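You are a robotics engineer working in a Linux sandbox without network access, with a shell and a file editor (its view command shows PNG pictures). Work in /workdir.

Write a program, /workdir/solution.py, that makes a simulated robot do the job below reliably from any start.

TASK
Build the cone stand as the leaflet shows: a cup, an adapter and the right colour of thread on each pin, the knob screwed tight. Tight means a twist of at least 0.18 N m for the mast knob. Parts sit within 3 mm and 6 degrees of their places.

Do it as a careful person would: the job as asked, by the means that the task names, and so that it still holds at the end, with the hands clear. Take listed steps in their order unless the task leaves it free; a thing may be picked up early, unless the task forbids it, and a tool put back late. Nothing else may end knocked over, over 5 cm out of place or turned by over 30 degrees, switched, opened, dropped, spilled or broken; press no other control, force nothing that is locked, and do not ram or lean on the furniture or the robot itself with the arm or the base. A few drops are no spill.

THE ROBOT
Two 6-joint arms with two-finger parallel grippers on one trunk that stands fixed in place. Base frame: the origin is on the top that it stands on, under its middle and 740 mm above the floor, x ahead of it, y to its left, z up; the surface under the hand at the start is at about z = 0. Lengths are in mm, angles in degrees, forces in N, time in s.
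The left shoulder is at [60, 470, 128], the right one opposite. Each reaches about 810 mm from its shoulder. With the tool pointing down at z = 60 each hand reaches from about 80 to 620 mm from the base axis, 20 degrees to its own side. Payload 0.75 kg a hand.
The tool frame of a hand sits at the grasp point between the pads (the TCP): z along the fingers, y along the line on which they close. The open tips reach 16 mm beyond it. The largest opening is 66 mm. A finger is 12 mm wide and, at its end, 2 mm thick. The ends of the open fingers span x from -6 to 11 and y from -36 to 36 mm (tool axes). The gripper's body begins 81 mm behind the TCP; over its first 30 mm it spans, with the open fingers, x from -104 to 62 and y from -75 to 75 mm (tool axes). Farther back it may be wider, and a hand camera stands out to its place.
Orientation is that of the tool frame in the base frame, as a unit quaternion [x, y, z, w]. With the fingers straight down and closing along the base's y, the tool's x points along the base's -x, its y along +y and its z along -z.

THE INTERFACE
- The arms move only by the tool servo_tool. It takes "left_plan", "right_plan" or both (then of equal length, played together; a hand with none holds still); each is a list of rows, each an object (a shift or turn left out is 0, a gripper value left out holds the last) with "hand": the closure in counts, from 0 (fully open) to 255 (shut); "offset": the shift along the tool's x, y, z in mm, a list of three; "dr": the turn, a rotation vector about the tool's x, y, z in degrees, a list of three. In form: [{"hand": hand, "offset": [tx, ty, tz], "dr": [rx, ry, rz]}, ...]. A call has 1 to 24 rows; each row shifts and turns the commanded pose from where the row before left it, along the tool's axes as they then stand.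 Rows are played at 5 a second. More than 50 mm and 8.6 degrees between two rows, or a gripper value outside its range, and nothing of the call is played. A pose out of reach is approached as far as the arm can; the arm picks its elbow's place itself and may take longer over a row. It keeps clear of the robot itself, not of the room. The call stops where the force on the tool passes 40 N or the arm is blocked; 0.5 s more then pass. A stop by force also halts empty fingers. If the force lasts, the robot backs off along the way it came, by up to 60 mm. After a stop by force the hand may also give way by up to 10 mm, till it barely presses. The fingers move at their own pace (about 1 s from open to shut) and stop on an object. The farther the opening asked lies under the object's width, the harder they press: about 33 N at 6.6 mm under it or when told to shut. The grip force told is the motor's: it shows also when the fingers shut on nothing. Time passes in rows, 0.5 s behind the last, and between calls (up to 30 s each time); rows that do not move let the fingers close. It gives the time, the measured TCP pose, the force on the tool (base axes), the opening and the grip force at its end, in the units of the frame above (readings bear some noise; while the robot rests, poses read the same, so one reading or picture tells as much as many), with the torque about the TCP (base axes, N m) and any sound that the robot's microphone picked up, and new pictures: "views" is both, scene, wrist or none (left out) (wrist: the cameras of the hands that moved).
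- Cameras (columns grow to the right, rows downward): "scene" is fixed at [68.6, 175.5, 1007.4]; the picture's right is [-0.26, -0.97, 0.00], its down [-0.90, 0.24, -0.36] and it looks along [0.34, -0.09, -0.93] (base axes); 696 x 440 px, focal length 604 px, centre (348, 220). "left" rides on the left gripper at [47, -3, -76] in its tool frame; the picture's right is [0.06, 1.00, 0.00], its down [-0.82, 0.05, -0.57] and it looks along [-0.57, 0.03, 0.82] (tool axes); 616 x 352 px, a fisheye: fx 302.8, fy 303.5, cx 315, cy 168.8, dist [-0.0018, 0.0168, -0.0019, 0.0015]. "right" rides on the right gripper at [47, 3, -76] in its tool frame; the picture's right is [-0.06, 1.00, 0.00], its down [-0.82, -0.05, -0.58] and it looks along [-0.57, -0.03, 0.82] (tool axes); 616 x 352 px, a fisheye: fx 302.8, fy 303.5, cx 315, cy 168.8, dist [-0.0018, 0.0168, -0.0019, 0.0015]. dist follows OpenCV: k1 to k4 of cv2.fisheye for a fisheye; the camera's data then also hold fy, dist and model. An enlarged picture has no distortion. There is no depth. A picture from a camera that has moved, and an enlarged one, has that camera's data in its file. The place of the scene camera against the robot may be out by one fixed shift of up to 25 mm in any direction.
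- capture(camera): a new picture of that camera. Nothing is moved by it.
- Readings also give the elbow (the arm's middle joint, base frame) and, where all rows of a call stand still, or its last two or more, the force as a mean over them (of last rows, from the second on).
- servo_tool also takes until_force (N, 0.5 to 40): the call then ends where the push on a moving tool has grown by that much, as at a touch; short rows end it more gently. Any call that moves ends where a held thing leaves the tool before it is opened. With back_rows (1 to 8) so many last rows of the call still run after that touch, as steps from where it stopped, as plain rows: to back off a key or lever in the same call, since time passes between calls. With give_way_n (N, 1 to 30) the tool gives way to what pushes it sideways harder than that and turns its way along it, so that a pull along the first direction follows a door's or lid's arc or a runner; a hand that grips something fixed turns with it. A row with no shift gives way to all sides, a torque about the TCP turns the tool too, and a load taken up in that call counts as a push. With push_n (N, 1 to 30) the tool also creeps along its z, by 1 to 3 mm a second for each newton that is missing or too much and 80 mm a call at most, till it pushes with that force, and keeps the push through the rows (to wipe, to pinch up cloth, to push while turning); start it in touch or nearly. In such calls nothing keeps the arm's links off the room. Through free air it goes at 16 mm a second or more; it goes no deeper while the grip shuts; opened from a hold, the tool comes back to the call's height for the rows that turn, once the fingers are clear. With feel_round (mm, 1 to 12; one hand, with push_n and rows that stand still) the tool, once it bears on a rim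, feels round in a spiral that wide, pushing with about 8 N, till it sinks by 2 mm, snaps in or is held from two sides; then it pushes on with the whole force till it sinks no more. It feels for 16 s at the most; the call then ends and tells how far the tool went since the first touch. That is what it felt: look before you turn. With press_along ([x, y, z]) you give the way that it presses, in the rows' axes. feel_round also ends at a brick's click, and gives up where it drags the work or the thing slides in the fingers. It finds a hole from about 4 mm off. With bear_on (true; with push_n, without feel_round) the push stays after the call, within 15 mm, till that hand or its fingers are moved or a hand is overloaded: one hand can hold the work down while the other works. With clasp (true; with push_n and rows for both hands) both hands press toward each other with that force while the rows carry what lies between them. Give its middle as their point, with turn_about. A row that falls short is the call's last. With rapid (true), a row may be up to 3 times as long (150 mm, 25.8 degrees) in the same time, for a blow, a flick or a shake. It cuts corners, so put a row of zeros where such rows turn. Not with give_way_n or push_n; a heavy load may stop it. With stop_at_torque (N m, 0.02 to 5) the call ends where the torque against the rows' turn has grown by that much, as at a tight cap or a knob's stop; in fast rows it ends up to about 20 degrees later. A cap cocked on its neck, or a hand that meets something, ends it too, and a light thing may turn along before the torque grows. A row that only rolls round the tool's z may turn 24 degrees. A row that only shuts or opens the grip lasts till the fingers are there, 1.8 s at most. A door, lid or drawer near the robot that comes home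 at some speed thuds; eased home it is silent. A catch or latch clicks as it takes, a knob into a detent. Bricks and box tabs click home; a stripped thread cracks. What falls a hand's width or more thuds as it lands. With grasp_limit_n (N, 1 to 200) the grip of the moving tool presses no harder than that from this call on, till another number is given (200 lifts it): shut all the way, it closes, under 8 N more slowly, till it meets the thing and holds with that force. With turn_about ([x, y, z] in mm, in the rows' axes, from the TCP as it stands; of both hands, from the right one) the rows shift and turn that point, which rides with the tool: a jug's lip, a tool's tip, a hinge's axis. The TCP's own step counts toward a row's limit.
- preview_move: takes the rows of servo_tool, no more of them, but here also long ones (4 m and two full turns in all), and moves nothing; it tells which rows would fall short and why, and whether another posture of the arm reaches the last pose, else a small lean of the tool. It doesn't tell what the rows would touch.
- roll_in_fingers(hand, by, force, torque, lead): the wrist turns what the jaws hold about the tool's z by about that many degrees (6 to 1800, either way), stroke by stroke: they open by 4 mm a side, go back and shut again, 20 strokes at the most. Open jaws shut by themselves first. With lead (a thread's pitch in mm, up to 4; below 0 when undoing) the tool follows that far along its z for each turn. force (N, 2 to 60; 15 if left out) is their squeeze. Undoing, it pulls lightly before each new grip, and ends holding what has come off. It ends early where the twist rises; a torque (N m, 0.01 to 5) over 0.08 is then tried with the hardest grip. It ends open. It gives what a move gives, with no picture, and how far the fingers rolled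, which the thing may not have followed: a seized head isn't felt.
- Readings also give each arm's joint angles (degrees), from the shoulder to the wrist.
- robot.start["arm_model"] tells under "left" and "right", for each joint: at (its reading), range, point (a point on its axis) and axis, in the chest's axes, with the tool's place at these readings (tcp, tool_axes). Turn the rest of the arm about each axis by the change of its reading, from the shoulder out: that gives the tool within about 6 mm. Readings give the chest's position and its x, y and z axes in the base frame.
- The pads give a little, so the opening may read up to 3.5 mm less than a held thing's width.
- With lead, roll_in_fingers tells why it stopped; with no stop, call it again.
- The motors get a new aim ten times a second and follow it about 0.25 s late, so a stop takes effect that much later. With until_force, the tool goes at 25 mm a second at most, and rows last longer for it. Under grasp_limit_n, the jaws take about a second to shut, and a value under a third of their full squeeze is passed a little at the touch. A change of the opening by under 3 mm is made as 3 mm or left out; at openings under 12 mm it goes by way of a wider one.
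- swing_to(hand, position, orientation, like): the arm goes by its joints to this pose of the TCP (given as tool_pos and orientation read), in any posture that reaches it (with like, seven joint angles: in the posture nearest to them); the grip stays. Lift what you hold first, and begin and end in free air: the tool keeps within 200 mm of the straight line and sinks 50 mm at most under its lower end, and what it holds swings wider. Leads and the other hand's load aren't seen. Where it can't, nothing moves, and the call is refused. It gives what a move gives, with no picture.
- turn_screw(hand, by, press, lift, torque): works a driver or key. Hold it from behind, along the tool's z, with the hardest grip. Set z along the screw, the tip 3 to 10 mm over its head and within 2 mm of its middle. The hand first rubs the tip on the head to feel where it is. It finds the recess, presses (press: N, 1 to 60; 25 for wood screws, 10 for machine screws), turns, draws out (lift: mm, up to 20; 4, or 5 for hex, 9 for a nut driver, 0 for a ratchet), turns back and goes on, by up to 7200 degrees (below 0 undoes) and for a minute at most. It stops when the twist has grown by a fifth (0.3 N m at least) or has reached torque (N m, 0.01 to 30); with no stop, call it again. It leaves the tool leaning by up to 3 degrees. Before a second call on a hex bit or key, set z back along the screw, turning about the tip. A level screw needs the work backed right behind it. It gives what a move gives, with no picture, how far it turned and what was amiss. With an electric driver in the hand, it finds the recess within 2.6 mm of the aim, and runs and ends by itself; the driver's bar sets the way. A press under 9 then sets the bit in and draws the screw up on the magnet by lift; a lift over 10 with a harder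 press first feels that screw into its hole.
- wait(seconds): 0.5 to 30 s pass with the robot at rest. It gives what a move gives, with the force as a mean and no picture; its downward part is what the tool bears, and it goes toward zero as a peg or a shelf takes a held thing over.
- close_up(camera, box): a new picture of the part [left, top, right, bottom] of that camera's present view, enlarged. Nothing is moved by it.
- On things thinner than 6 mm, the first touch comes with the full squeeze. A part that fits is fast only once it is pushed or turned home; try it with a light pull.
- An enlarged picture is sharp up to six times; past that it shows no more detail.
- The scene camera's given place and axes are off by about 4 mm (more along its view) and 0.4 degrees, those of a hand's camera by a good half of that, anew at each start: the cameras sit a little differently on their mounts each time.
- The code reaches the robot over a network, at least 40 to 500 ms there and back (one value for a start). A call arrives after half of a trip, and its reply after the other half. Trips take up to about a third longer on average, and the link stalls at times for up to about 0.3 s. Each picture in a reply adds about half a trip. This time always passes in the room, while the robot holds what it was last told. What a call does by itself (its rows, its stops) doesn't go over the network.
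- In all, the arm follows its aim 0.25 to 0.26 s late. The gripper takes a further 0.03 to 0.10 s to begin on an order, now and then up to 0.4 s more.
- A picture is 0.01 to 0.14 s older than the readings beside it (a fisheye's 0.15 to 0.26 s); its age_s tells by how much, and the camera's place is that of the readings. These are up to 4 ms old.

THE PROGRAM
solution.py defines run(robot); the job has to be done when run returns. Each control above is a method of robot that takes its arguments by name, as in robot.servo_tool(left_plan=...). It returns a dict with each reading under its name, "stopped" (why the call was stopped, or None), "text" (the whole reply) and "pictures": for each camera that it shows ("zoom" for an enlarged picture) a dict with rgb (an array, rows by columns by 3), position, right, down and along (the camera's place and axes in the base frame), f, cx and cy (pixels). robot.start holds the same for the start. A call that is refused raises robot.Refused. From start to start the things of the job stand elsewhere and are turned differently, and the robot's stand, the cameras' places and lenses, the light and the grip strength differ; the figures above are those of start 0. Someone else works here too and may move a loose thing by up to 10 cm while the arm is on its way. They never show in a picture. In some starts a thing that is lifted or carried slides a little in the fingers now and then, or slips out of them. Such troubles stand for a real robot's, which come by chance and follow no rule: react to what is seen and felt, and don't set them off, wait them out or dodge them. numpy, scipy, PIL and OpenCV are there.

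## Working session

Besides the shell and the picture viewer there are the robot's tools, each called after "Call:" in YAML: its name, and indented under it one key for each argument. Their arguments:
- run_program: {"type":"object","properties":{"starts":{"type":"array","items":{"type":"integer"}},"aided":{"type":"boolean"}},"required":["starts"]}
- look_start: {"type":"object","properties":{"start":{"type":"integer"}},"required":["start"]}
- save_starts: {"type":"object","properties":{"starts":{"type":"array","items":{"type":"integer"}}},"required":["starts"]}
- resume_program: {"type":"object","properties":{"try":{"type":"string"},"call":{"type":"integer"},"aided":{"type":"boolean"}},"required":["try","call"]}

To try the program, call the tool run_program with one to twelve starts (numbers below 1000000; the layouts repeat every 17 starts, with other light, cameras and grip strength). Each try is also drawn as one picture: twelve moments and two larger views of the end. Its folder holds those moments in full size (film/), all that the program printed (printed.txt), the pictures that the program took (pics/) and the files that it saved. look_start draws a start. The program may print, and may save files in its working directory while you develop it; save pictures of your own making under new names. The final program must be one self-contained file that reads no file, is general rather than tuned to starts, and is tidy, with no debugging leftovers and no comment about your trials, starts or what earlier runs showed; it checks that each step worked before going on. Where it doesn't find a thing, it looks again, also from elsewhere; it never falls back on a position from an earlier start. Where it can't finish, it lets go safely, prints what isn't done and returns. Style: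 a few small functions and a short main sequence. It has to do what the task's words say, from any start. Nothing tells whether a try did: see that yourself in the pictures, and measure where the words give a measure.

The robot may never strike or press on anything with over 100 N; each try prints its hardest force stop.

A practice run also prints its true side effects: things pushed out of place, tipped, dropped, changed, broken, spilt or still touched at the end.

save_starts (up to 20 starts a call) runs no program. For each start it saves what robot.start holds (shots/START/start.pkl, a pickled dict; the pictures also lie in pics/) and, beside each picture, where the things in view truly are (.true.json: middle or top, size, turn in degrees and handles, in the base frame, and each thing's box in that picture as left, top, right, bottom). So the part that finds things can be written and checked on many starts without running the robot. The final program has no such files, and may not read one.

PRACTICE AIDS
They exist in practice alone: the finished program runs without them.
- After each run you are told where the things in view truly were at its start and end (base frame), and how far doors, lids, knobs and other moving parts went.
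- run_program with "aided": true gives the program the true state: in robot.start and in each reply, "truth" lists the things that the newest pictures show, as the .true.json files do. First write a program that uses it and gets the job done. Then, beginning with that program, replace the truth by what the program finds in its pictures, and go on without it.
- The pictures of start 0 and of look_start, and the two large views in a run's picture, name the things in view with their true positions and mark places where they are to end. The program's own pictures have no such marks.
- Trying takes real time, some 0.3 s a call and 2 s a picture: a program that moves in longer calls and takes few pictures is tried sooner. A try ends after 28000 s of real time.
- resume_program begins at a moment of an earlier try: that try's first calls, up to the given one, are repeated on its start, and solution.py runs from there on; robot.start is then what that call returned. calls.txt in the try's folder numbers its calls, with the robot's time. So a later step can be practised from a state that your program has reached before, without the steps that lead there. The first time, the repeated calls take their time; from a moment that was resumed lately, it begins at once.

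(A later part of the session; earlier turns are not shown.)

```bash
cd /workdir; ls -R runs/003_start0; cat runs/003_start0/calls.txt; head -70 runs/003_start0/printed.txt | cut -c1-250
```

```text
runs/003_start0:
calls.txt
film
film.png
pics
printed.txt
solution.py

runs/003_start0/film:
00_0s.png
01_0s.png
02_0s.png
03_3s.png
04_3s.png
05_3s.png
06_3s.png
07_3s.png
08_3s.png
09_5s.png
10_5s.png
11_5s.png

runs/003_start0/pics:
000_left.json
000_left.png
000_right.json
000_right.png
000_scene.json
000_scene.png
003_scene.json
003_scene.png
004_zoom.json
004_zoom.png
005_zoom.json
005_zoom.png
006_zoom.json
006_zoom.png
007_zoom.json
007_zoom.png
008_zoom.json
008_zoom.png
009_zoom.json
009_zoom.png
010_zoom.json
010_zoom.png
011_zoom.json
011_zoom.png
012_zoom.json
012_zoom.png
013_zoom.json
013_zoom.png
014_zoom.json
014_zoom.png
015_zoom.json
015_zoom.png
1 1.7 s swing_to
2 3.2 s swing_to
3 3.3 s capture
4 3.5 s close_up
5 3.6 s close_up
6 3.7 s close_up
7 3.9 s close_up
8 4.0 s close_up
9 4.1 s close_up
10 4.3 s close_up
11 4.4 s close_up
12 4.6 s close_up
13 4.7 s close_up
14 4.8 s close_up
15 5.0 s close_up
time: 1.7
left_tool_pos: [200.6, 327.6, 297.6]
left_orientation: [0.002, 1.0, 0.002, -0.004]
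left_contact_force: [0.0, -1.5, 1.5]
left_ft_torque: [-0.04, -0.02, 0.04]
left_grip_width: 66.0
left_finger_force: 0.0
left_joint angles: [45.1, -28.0, 0.0, 103.3, 0.3, 105.2, 45.0]
left_elbow: [-2.0, 533.2, 421.1]
right_tool_pos: [312.5, -163.1, 220.3]
right_orientation: [-0.004, 1.0, -0.007, -0.007]
right_contact_force: [0.0, -0.6, -0.3]
right_ft_torque: [0.03, 0.02, 0.02]
right_grip_width: 66.0
right_finger_force: 0.0
right_joint angles: [50.5, 8.2, 0.0, 81.2, 0.1, 91.8, 50.0]
right_elbow: [124.8, -392.0, 417.1]
chest position: [-0.1, -0.0, 128.1]
chest axes: [[1.0, 0.0, 0.0], [0.0, 1.0, 0.0], [0.0, 0.0, 1.0]]
time: 3.2
left_tool_pos: [200.3, 328.1, 297.4]
left_orientation: [0.001, 1.0, 0.003, -0.005]
left_contact_force: [-0.6, -0.2, 1.1]
left_ft_torque: [-0.04, -0.03, 0.03]
left_grip_width: 66.0
left_finger_force: 0.0
left_joint angles: [45.1, -28.0, 0.0, 103.3, 0.3, 105.3, 45.0]
left_elbow: [-2.0, 533.2, 421.1]
right_tool_pos: [200.9, -327.7, 298.1]
right_orientation: [-0.003, 1.0, -0.003, -0.004]
right_contact_force: [1.1, 1.8, 1.8]
right_ft_torque: [0.02, -0.03, -0.05]
right_grip_width: 66.0
right_finger_force: 0.0
right_joint angles: [45.2, -27.9, 0.0, 103.1, 0.1, 105.4, 44.9]
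right_elbow: [-2.0, -532.1, 421.1]
chest position: [-0.1, -0.0, 128.1]
chest axes: [[1.0, 0.0, 0.0], [0.0, 1.0, 0.0], [0.0, 0.0, 1.0]]
taken
dict_keys(['stopped', 'text', 'taken', 'truth', 'pictures'])
all 2.10 times; it has an f, cx and cy of its own {'position': array([  68.6,  175.5, 1007.4]), 'right': array([-0.2617, -0.9652,  0.    ]), 'down': array([-0.9019,  0.2445, -0.356 ]), 'along': array([ 0.3435, -0.0931, -0.9345]), 'f': 1266.5, 'cx': 5
a 4.63 times; it has an f, cx and cy of its own {'position': array([  68.6,  175.5, 1007.4]), 'right': array([-0.2617, -0.9652,  0.    ]), 'down': array([-0.9019,  0.2445, -0.356 ]), 'along': array([ 0.3435, -0.0931, -0.9345]), 'f': 2799.5, 'cx': 110
b 4.63 times; it has an f, cx and cy of its own {'position': array([  68.6,  175.5, 1007.4]), 'right': array([-0.2617, -0.9652,  0.    ]), 'down': array([-0.9019,  0.2445, -0.356 ]), 'along': array([ 0.3435, -0.0931, -0.9345]), 'f': 2799.5, 'cx': 454
c 4.63 times; it has an f, cx and cy of its own {'position': array([  68.6,  175.5, 1007.4]), 'right': array([-0.2617, -0.9652,  0.    ]), 'down': array([-0.9019,  0.2445, -0.356 ]), 'along': array([ 0.3435, -0.0931, -0.9345]), 'f': 2799.5, 'cx': 105
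d 4.63 times; it has an f, cx and cy of its own {'position': array([  68.6,  175.5, 1007.4]), 'right': array([-0.2617, -0.9652,  0.    ]), 'down': array([-0.9019,  0.2445, -0.356 ]), 'along': array([ 0.3435, -0.0931, -0.9345]), 'f': 2799.5, 'cx': 408
e 4.63 times; it has an f, cx and cy of its own {'position': array([  68.6,  175.5, 1007.4]), 'right': array([-0.2617, -0.9652,  0.    ]), 'down': array([-0.9019,  0.2445, -0.356 ]), 'along': array([ 0.3435, -0.0931, -0.9345]), 'f': 2799.5, 'cx': 917
f 4.97 times; it has an f, cx and cy of its own {'position': array([  68.6,  175.5, 1007.4]), 'right': array([-0.2617, -0.9652,  0.    ]), 'down': array([-0.9019,  0.2445, -0.356 ]), 'along': array([ 0.3435, -0.0931, -0.9345]), 'f': 3005.0, 'cx': 387
base 3.38 times; it has an f, cx and cy of its own {'position': array([  68.6,  175.5, 1007.4]), 'right': array([-0.2617, -0.9652,  0.    ]), 'down': array([-0.9019,  0.2445, -0.356 ]), 'along': array([ 0.3435, -0.0931, -0.9345]), 'f': 2045.8, 'cx': 
cups 4.00 times; it has an f, cx and cy of its own {'position': array([  68.6,  175.5, 1007.4]), 'right': array([-0.2617, -0.9652,  0.    ]), 'down': array([-0.9019,  0.2445, -0.356 ]), 'along': array([ 0.3435, -0.0931, -0.9345]), 'f': 2417.8, 'cx': 
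ad 4.40 times; it has an f, cx and cy of its own {'position': array([  68.6,  175.5, 1007.4]), 'right': array([-0.2617, -0.9652,  0.    ]), 'down': array([-0.9019,  0.2445, -0.356 ]), 'along': array([ 0.3435, -0.0931, -0.9345]), 'f': 2659.6, 'cx': 10
mast 4.97 times; it has an f, cx and cy of its own {'position': array([  68.6,  175.5, 1007.4]), 'right': array([-0.2617, -0.9652,  0.    ]), 'down': array([-0.9019,  0.2445, -0.356 ]), 'along': array([ 0.3435, -0.0931, -0.9345]), 'f': 3005.0, 'cx': 
cones 2.75 times; it has an f, cx and cy of its own {'position': array([  68.6,  175.5, 1007.4]), 'right': array([-0.2617, -0.9652,  0.    ]), 'down': array([-0.9019,  0.2445, -0.356 ]), 'along': array([ 0.3435, -0.0931, -0.9345]), 'f': 1662.2, 'cx':
```

```bash
cd /workdir; cat > mont.py <<'E'
import cv2,sys,numpy as np
out,cols=sys.argv[1],int(sys.argv[2]); fs=sys.argv[3:]
sc=1.0
if fs[0].startswith('s='): sc=float(fs[0][2:]); fs=fs[1:]
ims=[cv2.imread(f) for f in fs]
ims=[cv2.resize(i,None,fx=sc,fy=sc,interpolation=cv2.INTER_AREA if sc<1 else cv2.INTER_CUBIC) for i in ims]
h=max(i.shape[0] for i in ims); w=max(i.shape[1] for i in ims)
rows=(len(ims)+cols-1)//cols
M=np.zeros((rows*h,cols*w,3),np.uint8)
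for k,(i,f) in enumerate(zip(ims,fs)):
    cv2.putText(i,f.split('/')[-1][:-4],(3,14),0,0.5,(255,0,255),1)
    M[k//cols*h:k//cols*h+i.shape[0],k%cols*w:k%cols*w+i.shape[1]]=i
cv2.imwrite(out,M)
E
P=runs/003_start0/pics; python3 mont.py /tmp/a.png 2 $P/00[4-9]_zoom.png; python3 mont.py /tmp/b.png 2 $P/01[0-5]_zoom.png
```

```text
(no output)
```

View /tmp/a.png

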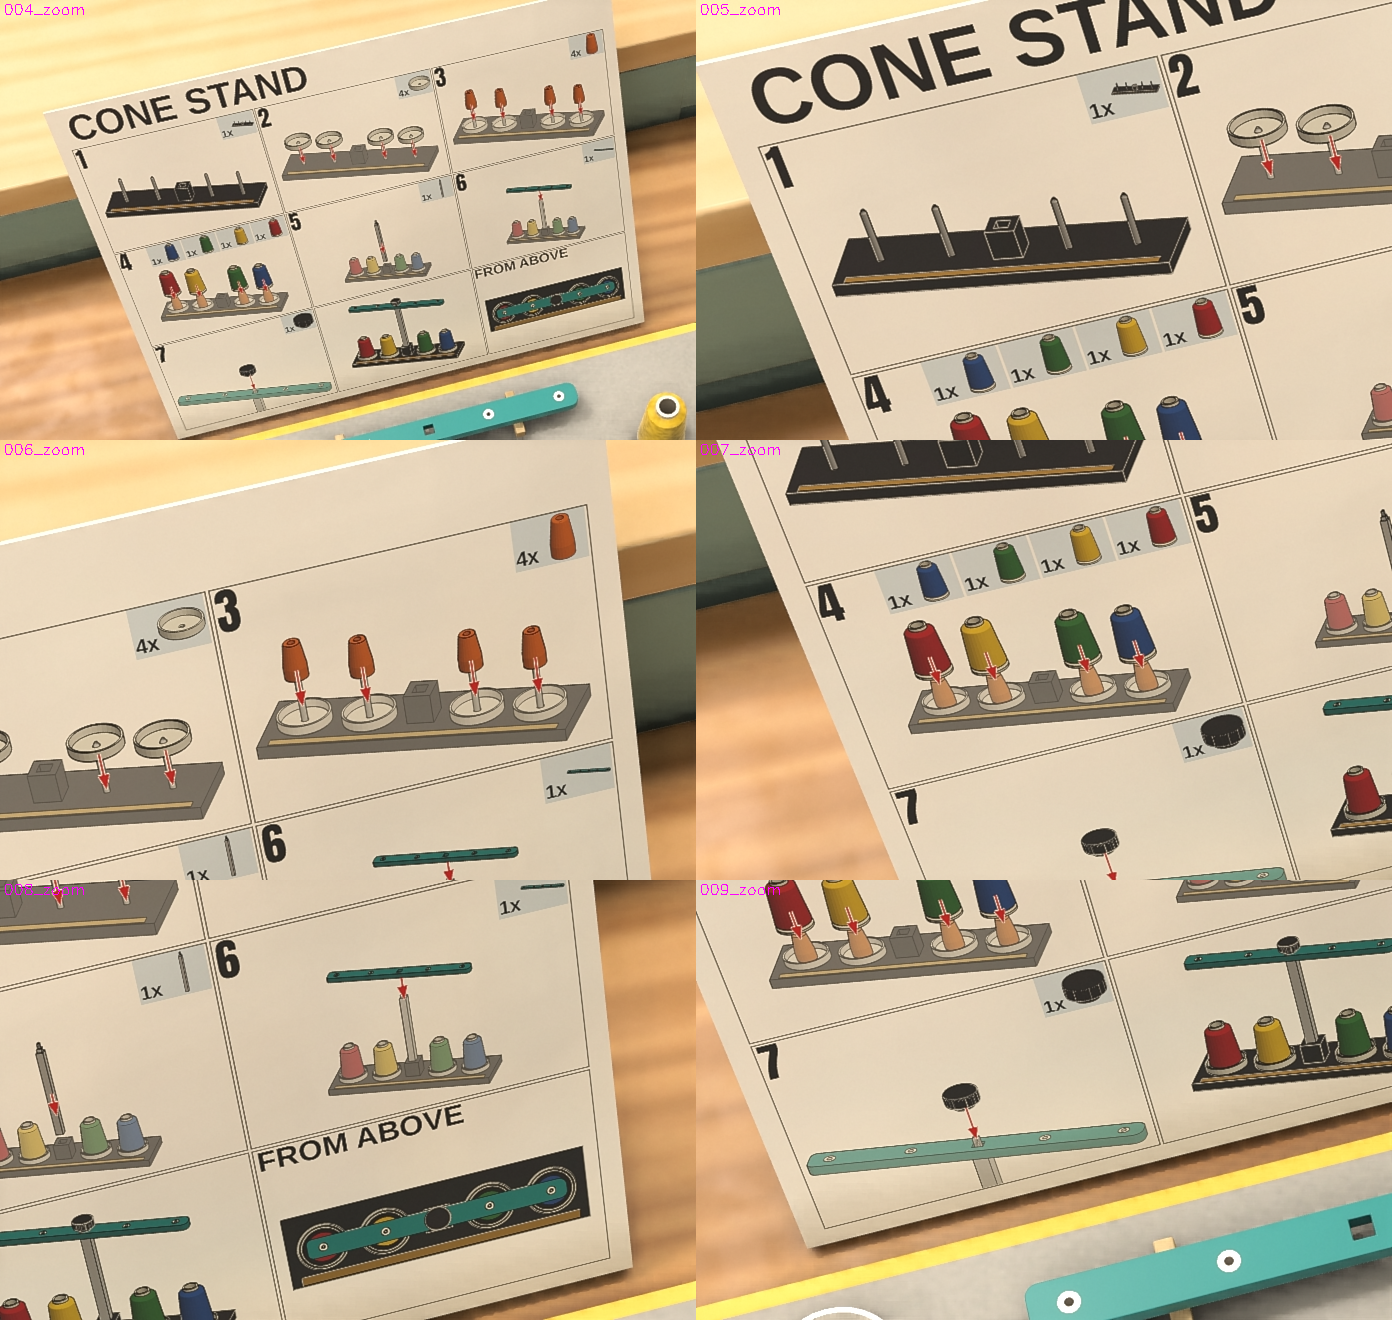

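View /tmp/b.png

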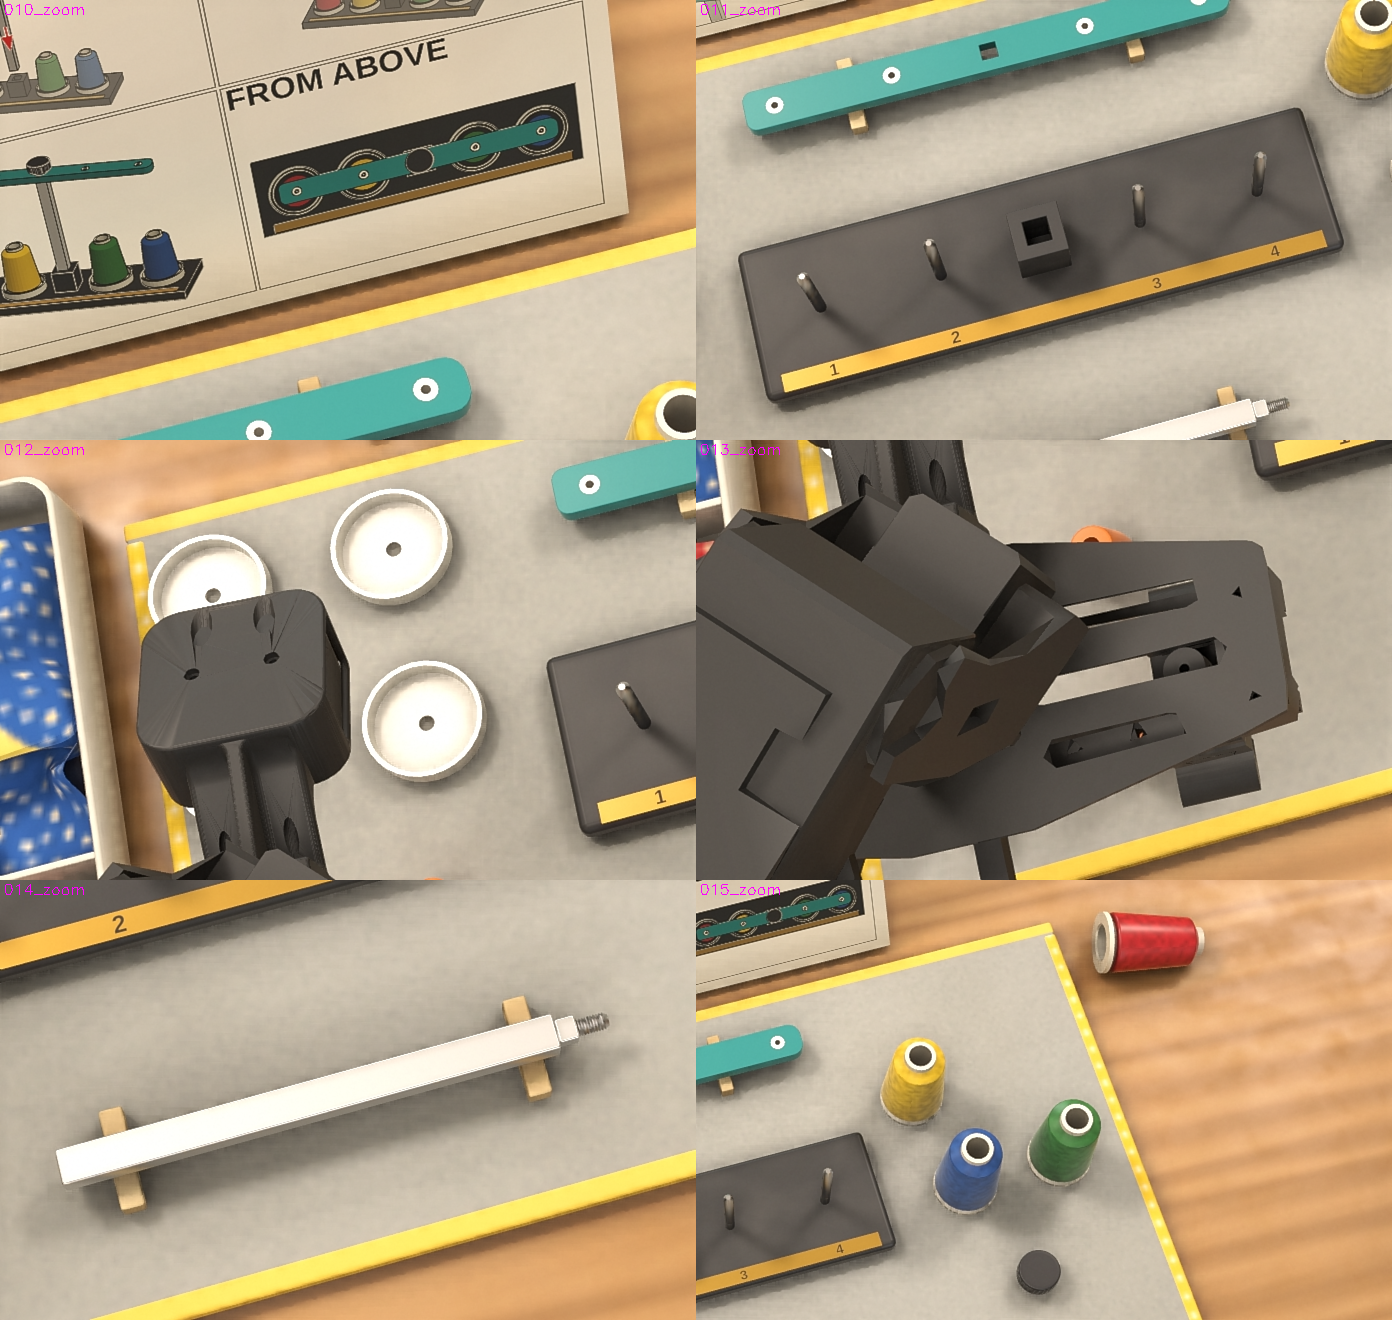

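View /workdir/runs/003_start0/film.png

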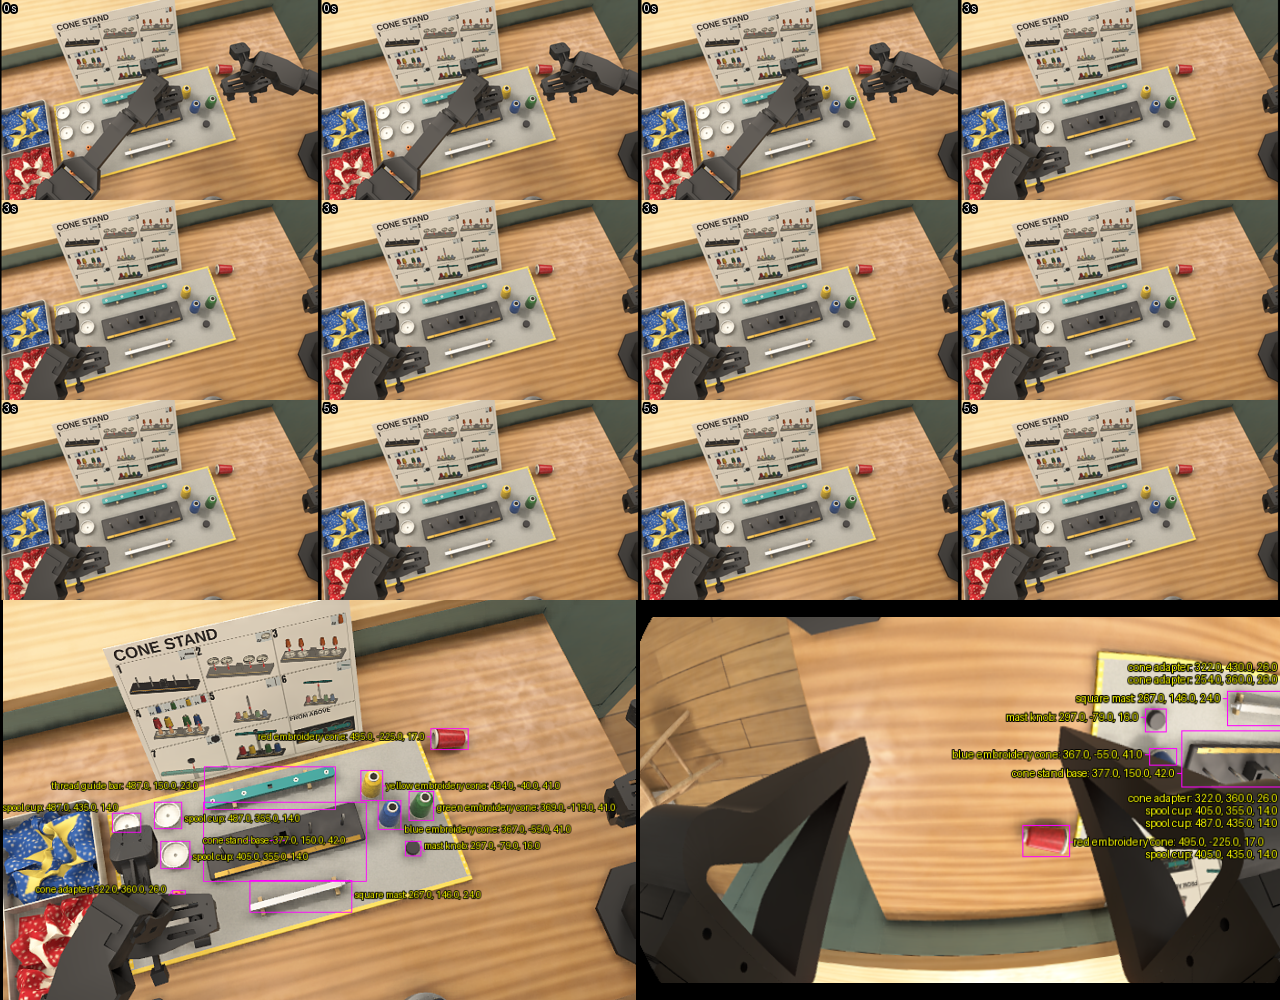

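```bash
cd /workdir; cat > solution.py <<'E'
import numpy as np, cv2, pickle, os, time
from scipy.spatial.transform import Rotation as Rot
def down(yaw=0,pitch=0,roll=0):
    return Rot.from_euler('z',yaw,degrees=True)*Rot.from_quat([0,1,0,0])*Rot.from_euler('yx',[pitch,roll],degrees=True)
def run(robot):
    print(os.getcwd(), os.cpu_count())
    log=[]
    def pose(r,h): return np.array(r[h+'_tool_pos']),Rot.from_quat(r[h+'_orientation'])
    r=robot.swing_to(hand='right',position=[250,-330,300],orientation=[0,1,0,0])
    r=robot.swing_to(hand='left',position=[377,200,150],orientation=[0,1,0,0])
    def step(o,dr=(0,0,0),n=1,**k):
        nonlocal r
        p0,R0=pose(r,'left')
        r=robot.servo_tool(left_plan=[dict(offset=list(o),dr=list(dr))]*n,**k)
        p,R=pose(r,'left'); print(o,dr,n,'->',np.round(R0.inv().apply(p-p0),1),np.round((R0.inv()*R).as_rotvec(degrees=True),1),p,r['left_contact_force'],r['time'])
    for i in range(4): step((0,0,0))
    for ax in range(3):
        for s in (1,1,1,1,1,1,-1,-1,-1,-1,-1,-1,5,5,-5,-5,20,-20):
            o=[0,0,0]; o[ax]=s; step(o)
    for ax in range(3):
        for s in (1,1,1,1,-1,-1,-1,-1):
            o=[0,0,0]; o[ax]=s; step((0,0,0),o)
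    rng=np.random.default_rng(0)
    t=time.time()
    for i in range(30):
        p=[rng.uniform(340,430),rng.uniform(30,330),rng.uniform(115,200)]
        R=down(rng.uniform(-70,50),rng.uniform(-15,25),rng.uniform(-10,10))
        try: r=robot.swing_to(hand='left',position=p,orientation=list(R.as_quat()))
        except robot.Refused as e: print(e); continue
        r=robot.servo_tool(left_plan=[dict(offset=[0,0,0])]*2,views='wrist')
        pm,Rm=pose(r,'left'); print(np.round(pm-p,1),np.round((R.inv()*Rm).as_rotvec(degrees=True),1),r['left_contact_force'])
        log.append(r)
    print(time.time()-t)
    pickle.dump(log,open('log.pkl','wb'))
E
```

```text
(no output)
```

Call:
run_program:
  starts: [0]
  aided: true

```text
start 0: the program ran to its end; ended at 146 s after 143 calls; force stops 0; side effects: none; picture: runs/004_start0/film.png
truly, at the start (base frame, mm): cone stand base middle [377.0, 150.0, 42.0], turned -90.0 degrees; spool cup middle [487.0, 355.0, 14.0], turned 90.0 degrees; cone adapter middle [322.0, 360.0, 26.0], turned 90.0 degrees; red embroidery cone middle [495.0, -225.0, 17.0], turned 168.0 degrees; spool cup middle [405.0, 355.0, 14.0], turned 90.0 degrees; cone adapter middle [254.0, 360.0, 26.0], turned 90.0 degrees; yellow embroidery cone middle [434.0, -40.0, 41.0], turned -78.0 degrees; spool cup middle [487.0, 435.0, 14.0], turned 90.0 degrees; cone adapter middle [322.0, 430.0, 26.0], turned 90.0 degrees; green embroidery cone middle [369.0, -119.0, 41.0], turned -89.0 degrees; spool cup middle [405.0, 435.0, 14.0], turned 90.0 degrees; cone adapter middle [254.0, 430.0, 26.0], turned 90.0 degrees; blue embroidery cone middle [367.0, -55.0, 41.0], turned 90.0 degrees; square mast middle [267.0, 146.0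, 24.0], turned 127.0 degrees; thread guide bar middle [487.0, 150.0, 23.0], turned -90.0 degrees; mast knob middle [297.0, -79.0, 16.0], turned 25.0 degrees
truly, at the end (base frame, mm): cone stand base middle [377.0, 150.0, 42.0], turned -90.0 degrees; spool cup middle [487.0, 355.0, 14.0], turned 90.0 degrees; cone adapter middle [322.0, 360.0, 26.0], turned 90.0 degrees; red embroidery cone middle [495.0, -225.0, 17.0], turned 168.0 degrees; spool cup middle [405.0, 355.0, 14.0], turned 90.0 degrees; cone adapter middle [254.0, 360.0, 26.0], turned 90.0 degrees; yellow embroidery cone middle [434.0, -40.0, 41.0], turned -78.0 degrees; spool cup middle [487.0, 435.0, 14.0], turned 90.0 degrees; cone adapter middle [322.0, 430.0, 26.0], turned 90.0 degrees; green embroidery cone middle [369.0, -119.0, 41.0], turned -89.0 degrees; spool cup middle [405.0, 435.0, 14.0], turned 90.0 degrees; cone adapter middle [254.0, 430.0, 26.0], turned 90.0 degrees; blue embroidery cone middle [367.0, -55.0, 41.0], turned 90.0 degrees; square mast middle [267.0, 146.0, 24.0], turned 127.0 degrees; thread guide bar middle [487.0, 150.0, 23.0], turned -90.0 degrees; mast knob middle [297.0, -79.0, 16.0], turned 25.0 degrees
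01.4 138.2] [2.5, -2.5, 0.3] 61.5
(0, 0, 0) [0, -1, 0] 1 -> [0.2 0.3 0. ] [-0.1 -0.8 -0.1] [378.2 201.7 138.2] [2.2, -1.4, 0.1] 62.3
(0, 0, 0) [0, 0, 1] 1 -> [0.2 0.1 0.1] [-0.  -0.3  0.5] [378.  201.8 138.1] [1.7, -1.4, 0.6] 63.1
(0, 0, 0) [0, 0, 1] 1 -> [ 0.8  0.3 -0.2] [-0.2  0.1  1. ] [377.2 202.1 138.3] [1.5, 0.0, 0.1] 63.9
(0, 0, 0) [0, 0, 1] 1 -> [-0.1  0.2  0. ] [-0.  -0.   0.8] [377.3 202.3 138.3] [1.2, -0.6, 0.1] 64.7
(0, 0, 0) [0, 0, 1] 1 -> [ 0.5 -0.5 -0.1] [0.1 0.1 1. ] [376.8 201.8 138.4] [2.4, -2.2, 0.0] 65.5
(0, 0, 0) [0, 0, -1] 1 -> [0.4 0.4 0. ] [-0.1  0.1 -0. ] [376.4 202.2 138.4] [1.1, -0.5, -0.7] 66.3
(0, 0, 0) [0, 0, -1] 1 -> [-0.7  0.3 -0.1] [-0.1 -0.2 -1. ] [377.1 202.5 138.5] [3.0, -1.4, -0.1] 67.1
(0, 0, 0) [0, 0, -1] 1 -> [ 0.3 -0.6 -0.1] [ 0.1  0.1 -0.9] [376.8 201.9 138.6] [2.0, -1.1, -0.4] 67.9
(0, 0, 0) [0, 0, -1] 1 -> [0.4 0.3 0. ] [ 0.   0.1 -1.3] [376.4 202.2 138.6] [1.8, -0.7, 0.0] 68.7
[-0.   3.2 -8.4] [ 0.3  1.1 -0.5] [-3.7, 3.9, -0.9]
[  0.1  -0.9 -12.5] [-1.8  0.5  0.3] [3.2, -1.5, 0.5]
it found no way there; nothing moved
[-2.   3.9 -7. ] [ 0.2  1.2 -0.6] [-2.3, 2.5, 0.3]
[ -1.9  -0.9 -18.5] [-2.5 -0.2  0.2] [0.9, -1.6, -0.7]
[-0.9  3.  -8.5] [-1.   0.6 -0.7] [-0.2, 0.6, -0.2]
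[  0.7  -2.1 -10.2] [0.1 1.5 0.1] [2.1, -1.4, 0.1]
[-1.8  4.2 -8.5] [-1.5  0.4  0. ] [-2.2, 3.7, -0.9]
[-0.3 -2.6 -9.6] [0.  1.2 0.3] [2.3, -2.2, 0.9]
[-0.3  3.2 -9.8] [-1.5  0.3  0.3] [-2.3, 4.3, -1.3]
[ -1.8   0.2 -16.7] [-1.6  1.2 -0.3] [2.4, -3.2, 0.2]
[-0.2 -1.1 -8.4] [ 0.6  1.2 -0.2] [2.9, -2.2, 0.1]
[ -3.5   0.3 -11.1] [-0.2  2.   0.3] [-1.5, -0.3, -1.3]
[-1.7  2.7 -8.7] [-0.3  1.2  0. ] [-3.4, 2.6, -1.3]
[  0.9   1.  -10.2] [-1.7  0.4  0.3] [2.0, -1.6, 0.1]
[-5.   0.3 -7.1] [-1.   0.6 -0.7] [-2.6, 0.1, -0.9]
[ 1.3  0.2 -7.8] [-0.8  1.   0.2] [2.6, -1.8, 0.3]
[-3.5 -0.2 -5.7] [-0.4  1.1 -0.2] [-3.0, 0.8, -0.2]
[ -1.8   2.4 -11. ] [0.9 1.8 0.1] [0.2, 0.2, -0.8]
[-1.7  0.1 -7.9] [0.3 1.3 0.3] [-2.1, 2.1, -0.3]
[  2.5   0.6 -13.5] [-1.4  1.3  0.4] [4.3, -1.9, 0.3]
[-3.9  0.9 -9.4] [-0.2  1.4 -0.2] [-3.7, 2.9, -0.9]
[  0.3   0.2 -15.9] [-0.8  1.8  0.2] [3.8, -2.2, 0.6]
[ 0.7  2.4 -8.4] [-0.9  1.2 -0.2] [-4.9, 3.7, -1.5]
[-1.4 -0.5 -9.3] [-1.3  0.7  0.4] [2.6, -1.3, 0.4]
[-2.9  4.1 -7.9] [-1.   0.7  0.3] [-1.1, 1.7, -0.4]
[ -2.2  -0.6 -10.3] [0.6 1.2 0.1] [-4.4, 3.7, -0.7]
[ 0.3 -1.1 -8.8] [0.3 1.8 0.3] [2.1, -1.3, 0.0]
[-1.2  3.7 -8.6] [-1.3  0.1 -0.1] [-3.7, 2.4, -0.7]
[  0.5  -0.3 -12.1] [-1.5  0.5 -0.6] [3.0, -1.0, 0.6]
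77.75807452201843
```

```bash
cd /workdir; ls runs/004_start0; head -75 runs/004_start0/printed.txt; P=runs/004_start0/pics; python3 mont.py /tmp/a.png 2 $(ls $P/*_left.png | sed -n 2,9p)
```

```text
calls.txt
film
film.png
log.pkl
pics
printed.txt
solution.py
/workdir/runs/004_start0 2
(0, 0, 0) (0, 0, 0) 1 -> [0.1 0.4 0.2] [ 0.  -0.1 -0. ] [375.8 199.4 137.9] [3.1, -2.1, -0.3] 3.5
(0, 0, 0) (0, 0, 0) 1 -> [ 0.1  0.1 -0.1] [0. 0. 0.] [375.7 199.5 138. ] [2.8, -1.7, -0.7] 4.3
(0, 0, 0) (0, 0, 0) 1 -> [-0.2 -0.   0.2] [0. 0. 0.] [375.9 199.5 137.8] [2.8, -2.7, 0.1] 5.1
(0, 0, 0) (0, 0, 0) 1 -> [0.1 0.  0. ] [0. 0. 0.] [375.8 199.5 137.8] [2.1, -2.4, 1.2] 5.9
[1, 0, 0] (0, 0, 0) 1 -> [-0.   0.1  0. ] [0. 0. 0.] [375.8 199.6 137.8] [3.2, -2.4, 0.9] 6.7
[1, 0, 0] (0, 0, 0) 1 -> [0.7 0.9 0.2] [0. 0. 0.] [375.1 200.5 137.6] [3.4, -1.6, 0.3] 7.5
[1, 0, 0] (0, 0, 0) 1 -> [0.3 0.3 0.1] [0. 0. 0.] [374.8 200.8 137.5] [2.7, -1.2, 0.2] 8.3
[1, 0, 0] (0, 0, 0) 1 -> [ 1.   0.2 -0.3] [ 0.   0.  -0.1] [373.8 201.  137.8] [3.2, -1.7, 0.5] 9.1
[1, 0, 0] (0, 0, 0) 1 -> [0.1 0.  0. ] [-0.  -0.   0.1] [373.7 201.  137.8] [3.4, -2.4, -0.6] 9.9
[1, 0, 0] (0, 0, 0) 1 -> [ 1.1  0.3 -0.1] [0. 0. 0.] [372.6 201.3 137.9] [3.2, -1.5, 0.3] 10.7
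[-1, 0, 0] (0, 0, 0) 1 -> [0.1 0.  0. ] [0. 0. 0.] [372.5 201.3 137.9] [3.2, -2.6, -0.5] 11.5
[-1, 0, 0] (0, 0, 0) 1 -> [0.1 0.  0. ] [0. 0. 0.] [372.4 201.3 137.9] [1.7, -1.3, 0.9] 12.3
[-1, 0, 0] (0, 0, 0) 1 -> [ 0.   0.  -0.1] [0. 0. 0.] [372.4 201.3 138. ] [1.1, -0.7, -0.5] 13.1
[-1, 0, 0] (0, 0, 0) 1 -> [ 0.1  0.  -0.1] [0. 0. 0.] [372.3 201.3 138.1] [-0.4, -0.1, -0.7] 13.9
[-1, 0, 0] (0, 0, 0) 1 -> [ 0.2  0.2 -0.1] [-0.1  0.1  0. ] [372.1 201.5 138.2] [-1.6, 1.1, -0.7] 14.7
[-1, 0, 0] (0, 0, 0) 1 -> [-0.2 -0.2 -0.4] [0.1 0.  0. ] [372.3 201.3 138.6] [-1.7, 0.1, -0.2] 15.5
[5, 0, 0] (0, 0, 0) 1 -> [-0.5 -0.3 -0.1] [ 0.  -0.1 -0. ] [372.8 201.  138.7] [2.0, -2.5, -0.1] 16.3
[5, 0, 0] (0, 0, 0) 1 -> [4.5 0.1 0.8] [-0.   0.1  0. ] [368.3 201.1 138. ] [3.2, -1.0, 0.6] 17.1
[-5, 0, 0] (0, 0, 0) 1 -> [ 0.3  0.2 -0.1] [0. 0. 0.] [368.  201.3 138.1] [-0.3, 0.1, -1.3] 17.9
[-5, 0, 0] (0, 0, 0) 1 -> [-3.8 -0.2 -4.1] [ 0.2 -0.3  0.1] [371.9 201.  142.1] [-2.6, 2.0, -0.9] 18.9
[20, 0, 0] (0, 0, 0) 1 -> [13.1 -0.4  3.1] [-0.3  0.3  0. ] [358.8 200.6 139.2] [2.0, -2.0, 0.2] 19.6
[-20, 0, 0] (0, 0, 0) 1 -> [-13.7   0.6  -3.6] [ 0.2 -0.2 -0.1] [372.6 201.1 142.5] [-2.2, 2.0, -1.2] 20.4
[0, 1, 0] (0, 0, 0) 1 -> [-0.4 -0.2 -0.1] [-0.  -0.   0.1] [373.  200.9 142.6] [-2.8, 0.8, -0.1] 21.2
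[0, 1, 0] (0, 0, 0) 1 -> [-1.   0.6  0.1] [ 0.1 -0.1  0. ] [374.  201.5 142.5] [-0.5, 0.1, -0.1] 22.1
[0, 1, 0] (0, 0, 0) 1 -> [0. 0. 0.] [0. 0. 0.] [374.  201.5 142.5] [-0.1, -0.1, -0.6] 22.8
[0, 1, 0] (0, 0, 0) 1 -> [-0.3  0.4  0. ] [0. 0. 0.] [374.3 201.9 142.5] [-0.2, -0.9, 0.1] 23.6
[0, 1, 0] (0, 0, 0) 1 -> [-0.6  1.1  0.8] [-0.   0.1  0. ] [374.9 203.  141.7] [1.2, -1.5, 1.1] 24.4
[0, 1, 0] (0, 0, 0) 1 -> [-0.1  0.2  0. ] [0. 0. 0.] [375.  203.2 141.7] [1.3, -1.3, 0.5] 25.2
[0, -1, 0] (0, 0, 0) 1 -> [0.1 0.3 0.1] [0. 0. 0.] [374.9 203.5 141.6] [1.4, -2.7, 0.4] 26.0
[0, -1, 0] (0, 0, 0) 1 -> [-0.1  0.  -0. ] [0. 0. 0.] [375.  203.5 141.6] [0.3, -0.8, 0.0] 26.9
[0, -1, 0] (0, 0, 0) 1 -> [-0.  -0.   0.1] [0. 0. 0.] [375.  203.5 141.5] [0.7, 0.0, 0.1] 27.6
[0, -1, 0] (0, 0, 0) 1 -> [0. 0. 0.] [0. 0. 0.] [375.  203.5 141.5] [-0.5, 0.3, -0.2] 28.5
[0, -1, 0] (0, 0, 0) 1 -> [ 0.   0.  -0.1] [0. 0. 0.] [375.  203.5 141.6] [0.5, 0.4, -0.2] 29.3
[0, -1, 0] (0, 0, 0) 1 -> [0. 0. 0.] [-0.1  0.  -0. ] [375.  203.5 141.6] [-1.9, 1.2, -0.2] 30.1
[0, 5, 0] (0, 0, 0) 1 -> [-0.1 -0.1 -0. ] [0.1 0.  0. ] [375.1 203.4 141.6] [1.5, -1.5, 0.6] 30.9
[0, 5, 0] (0, 0, 0) 1 -> [-1.   4.4  3.3] [-0.2  0.2 -0. ] [376.  207.9 138.4] [3.0, -2.5, 0.2] 31.6
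[0, -5, 0] (0, 0, 0) 1 -> [0.7 0.6 0.5] [-0.1  0.2  0. ] [375.3 208.5 137.9] [-0.7, 1.2, -0.7] 32.5
[0, -5, 0] (0, 0, 0) 1 -> [ 0.1 -3.2 -3.4] [ 0.2 -0.2 -0.1] [375.3 205.2 141.2] [-3.1, 1.5, -1.3] 33.3
[0, 20, 0] (0, 0, 0) 1 -> [-1.2 13.6  2.2] [-0.2  0.1 -0.1] [376.4 218.8 139.2] [3.1, -2.3, 0.5] 34.1
[0, -20, 0] (0, 0, 0) 1 -> [  1.1 -13.3  -4.3] [ 0.2 -0.2  0.2] [375.5 205.4 143.2] [-1.8, 1.1, -0.5] 34.9
[0, 0, 1] (0, 0, 0) 1 -> [-0.3 -0.3  0.9] [ 0.   0.  -0.1] [375.8 205.1 142.3] [-1.8, 2.9, -0.5] 35.7
[0, 0, 1] (0, 0, 0) 1 -> [-0.7 -0.9  0.1] [ 0.2 -0.2  0. ] [376.5 204.2 142.2] [-0.9, 1.0, 0.0] 36.5
[0, 0, 1] (0, 0, 0) 1 -> [-0.2 -0.8  0.1] [ 0.1 -0.1  0. ] [376.7 203.4 142.1] [-1.3, 1.7, 0.4] 37.3
[0, 0, 1] (0, 0, 0) 1 -> [-0.5 -0.2  0.6] [ 0.1 -0.1  0. ] [377.2 203.2 141.5] [-0.1, 0.3, 0.0] 38.1
[0, 0, 1] (0, 0, 0) 1 -> [-0.7 -0.7  1. ] [ 0.1 -0.1  0. ] [377.9 202.5 140.5] [0.1, 0.3, 0.9] 38.9
[0, 0, 1] (0, 0, 0) 1 -> [-0.3 -0.5  0.2] [ 0.  -0.2 -0. ] [378.2 202.  140.3] [0.7, 0.0, 1.1] 39.7
[0, 0, -1] (0, 0, 0) 1 -> [0.3 0.1 0.2] [-0.   0.1  0. ] [377.9 202.1 140.1] [0.7, 0.2, 1.2] 40.5
[0, 0, -1] (0, 0, 0) 1 -> [ 0.6  0.2 -0.2] [-0.2  0.2  0. ] [377.3 202.3 140.3] [-0.7, 2.1, -1.0] 41.3
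[0, 0, -1] (0, 0, 0) 1 -> [0.6 0.7 0.1] [-0.1  0.2  0. ] [376.7 203.  140.2] [-0.6, 0.2, -0.1] 42.1
[0, 0, -1] (0, 0, 0) 1 -> [0.5 0.3 0. ] [-0.1  0.1 -0. ] [376.2 203.3 140.2] [-1.1, 2.0, -0.2] 42.9
[0, 0, -1] (0, 0, 0) 1 -> [0.4 0.3 0. ] [-0.1  0.1 -0. ] [375.8 203.6 140.2] [-1.3, 1.0, -0.7] 43.7
[0, 0, -1] (0, 0, 0) 1 -> [ 0.3  0.2 -0.1] [-0.1 -0.  -0. ] [375.5 203.8 140.3] [-0.8, 0.0, -0.7] 44.5
[0, 0, 5] (0, 0, 0) 1 -> [-1.6 -1.6  0. ] [ 0.5 -0.5  0. ] [377.1 202.2 140.2] [0.7, 1.2, -0.1] 45.3
[0, 0, 5] (0, 0, 0) 1 -> [-0.6 -0.6  2. ] [ 0.3 -0.2  0. ] [377.7 201.6 138.2] [0.1, -0.1, 1.0] 46.1
[0, 0, -5] (0, 0, 0) 1 -> [2.  1.8 0.5] [-0.6  0.6 -0. ] [375.7 203.4 137.7] [-1.4, 1.2, -1.2] 46.9
[0, 0, -5] (0, 0, 0) 1 -> [ 0.9  0.5 -1.9] [-0.2  0.3  0. ] [374.8 203.9 139.6] [-1.3, 1.8, -0.2] 47.7
[0, 0, 20] (0, 0, 0) 1 -> [-2.7 -2.  11.3] [ 0.7 -0.9 -0. ] [377.2 202.1 128.2] [0.3, 0.3, 0.7] 48.5
[0, 0, -20] (0, 0, 0) 1 -> [ 1.8  1.6 -9.6] [-0.9  1.1  0. ] [375.5 203.6 137.8] [-1.9, 0.7, -1.4] 49.3
(0, 0, 0) [1, 0, 0] 1 -> [ 0.4 -3.7 -0.5] [ 1.   0.  -0.1] [375.1 199.9 138.2] [2.2, -1.9, 0.3] 50.1
(0, 0, 0) [1, 0, 0] 1 -> [-0.1 -1.8 -0.2] [ 0.9 -0.2  0.1] [375.2 198.1 138.4] [3.4, -3.1, 0.4] 51.0
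(0, 0, 0) [1, 0, 0] 1 -> [-0.5 -0.   0.1] [ 1.3 -0.1  0.1] [375.7 198.1 138.3] [3.0, -2.0, 1.2] 51.8
(0, 0, 0) [1, 0, 0] 1 -> [-0.2  0.7 -0.8] [ 0.8 -0.1  0.1] [375.9 198.8 139.1] [2.8, -1.7, 0.0] 52.5
(0, 0, 0) [-1, 0, 0] 1 -> [1.7 2.9 0.1] [-0.7  0.6  0.1] [374.2 201.7 138.9] [0.6, 0.8, -1.2] 53.4
(0, 0, 0) [-1, 0, 0] 1 -> [-0.5  2.3 -0.9] [-0.9 -0.1 -0.2] [374.7 204.  139.7] [-2.0, 1.3, -2.1] 54.2
(0, 0, 0) [-1, 0, 0] 1 -> [-0.3  0.1 -2.4] [-0.7 -0.6 -0. ] [375.1 204.1 142.1] [-2.2, 2.7, -0.7] 55.0
(0, 0, 0) [-1, 0, 0] 1 -> [ 0.4  0.7 -0.1] [-1.  -0.  -0.1] [374.7 204.8 142.2] [-1.6, 1.9, -1.1] 55.7
(0, 0, 0) [0, 1, 0] 1 -> [-0.4 -1.  -0.2] [-0.3  0.6  0. ] [375.1 203.8 142.4] [-2.5, 2.0, -0.9] 56.5
(0, 0, 0) [0, 1, 0] 1 -> [ 2.7 -2.2  0.2] [0.1 1.3 0. ] [372.4 201.6 142.2] [-2.2, 2.0, -1.0] 57.4
(0, 0, 0) [0, 1, 0] 1 -> [-0.4  0.2  0.1] [-0.   0.9  0.1] [372.8 201.8 142.1] [-3.4, 2.2, -1.0] 58.2
(0, 0, 0) [0, 1, 0] 1 -> [ 0.1 -0.5 -0.4] [-0.   1.   0.1] [372.7 201.3 142.5] [-3.4, 1.9, -0.6] 59.0
(0, 0, 0) [0, -1, 0] 1 -> [-2.6 -1.  -0.1] [ 0.3 -0.7  0. ] [375.3 200.3 142.4] [0.0, -1.1, 0.0] 59.8
(0, 0, 0) [0, -1, 0] 1 -> [-2.8  0.9  1.2] [-0.3 -0.8 -0. ] [378.  201.2 141. ] [2.3, -1.8, -0.1] 60.5
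(0, 0, 0) [0, -1, 0] 1 -> [-0.6  0.2  2.8] [ 0.1 -0.9 -0.1] [378.4 201.4 138.2] [2.5, -2.5, 0.3] 61.5
(0, 0, 0) [0, -1, 0] 1 -> [0.2 0.3 0. ] [-0.1 -0.8 -0.1] [378.2 201.7 138.2] [2.2, -1.4, 0.1] 62.3
```

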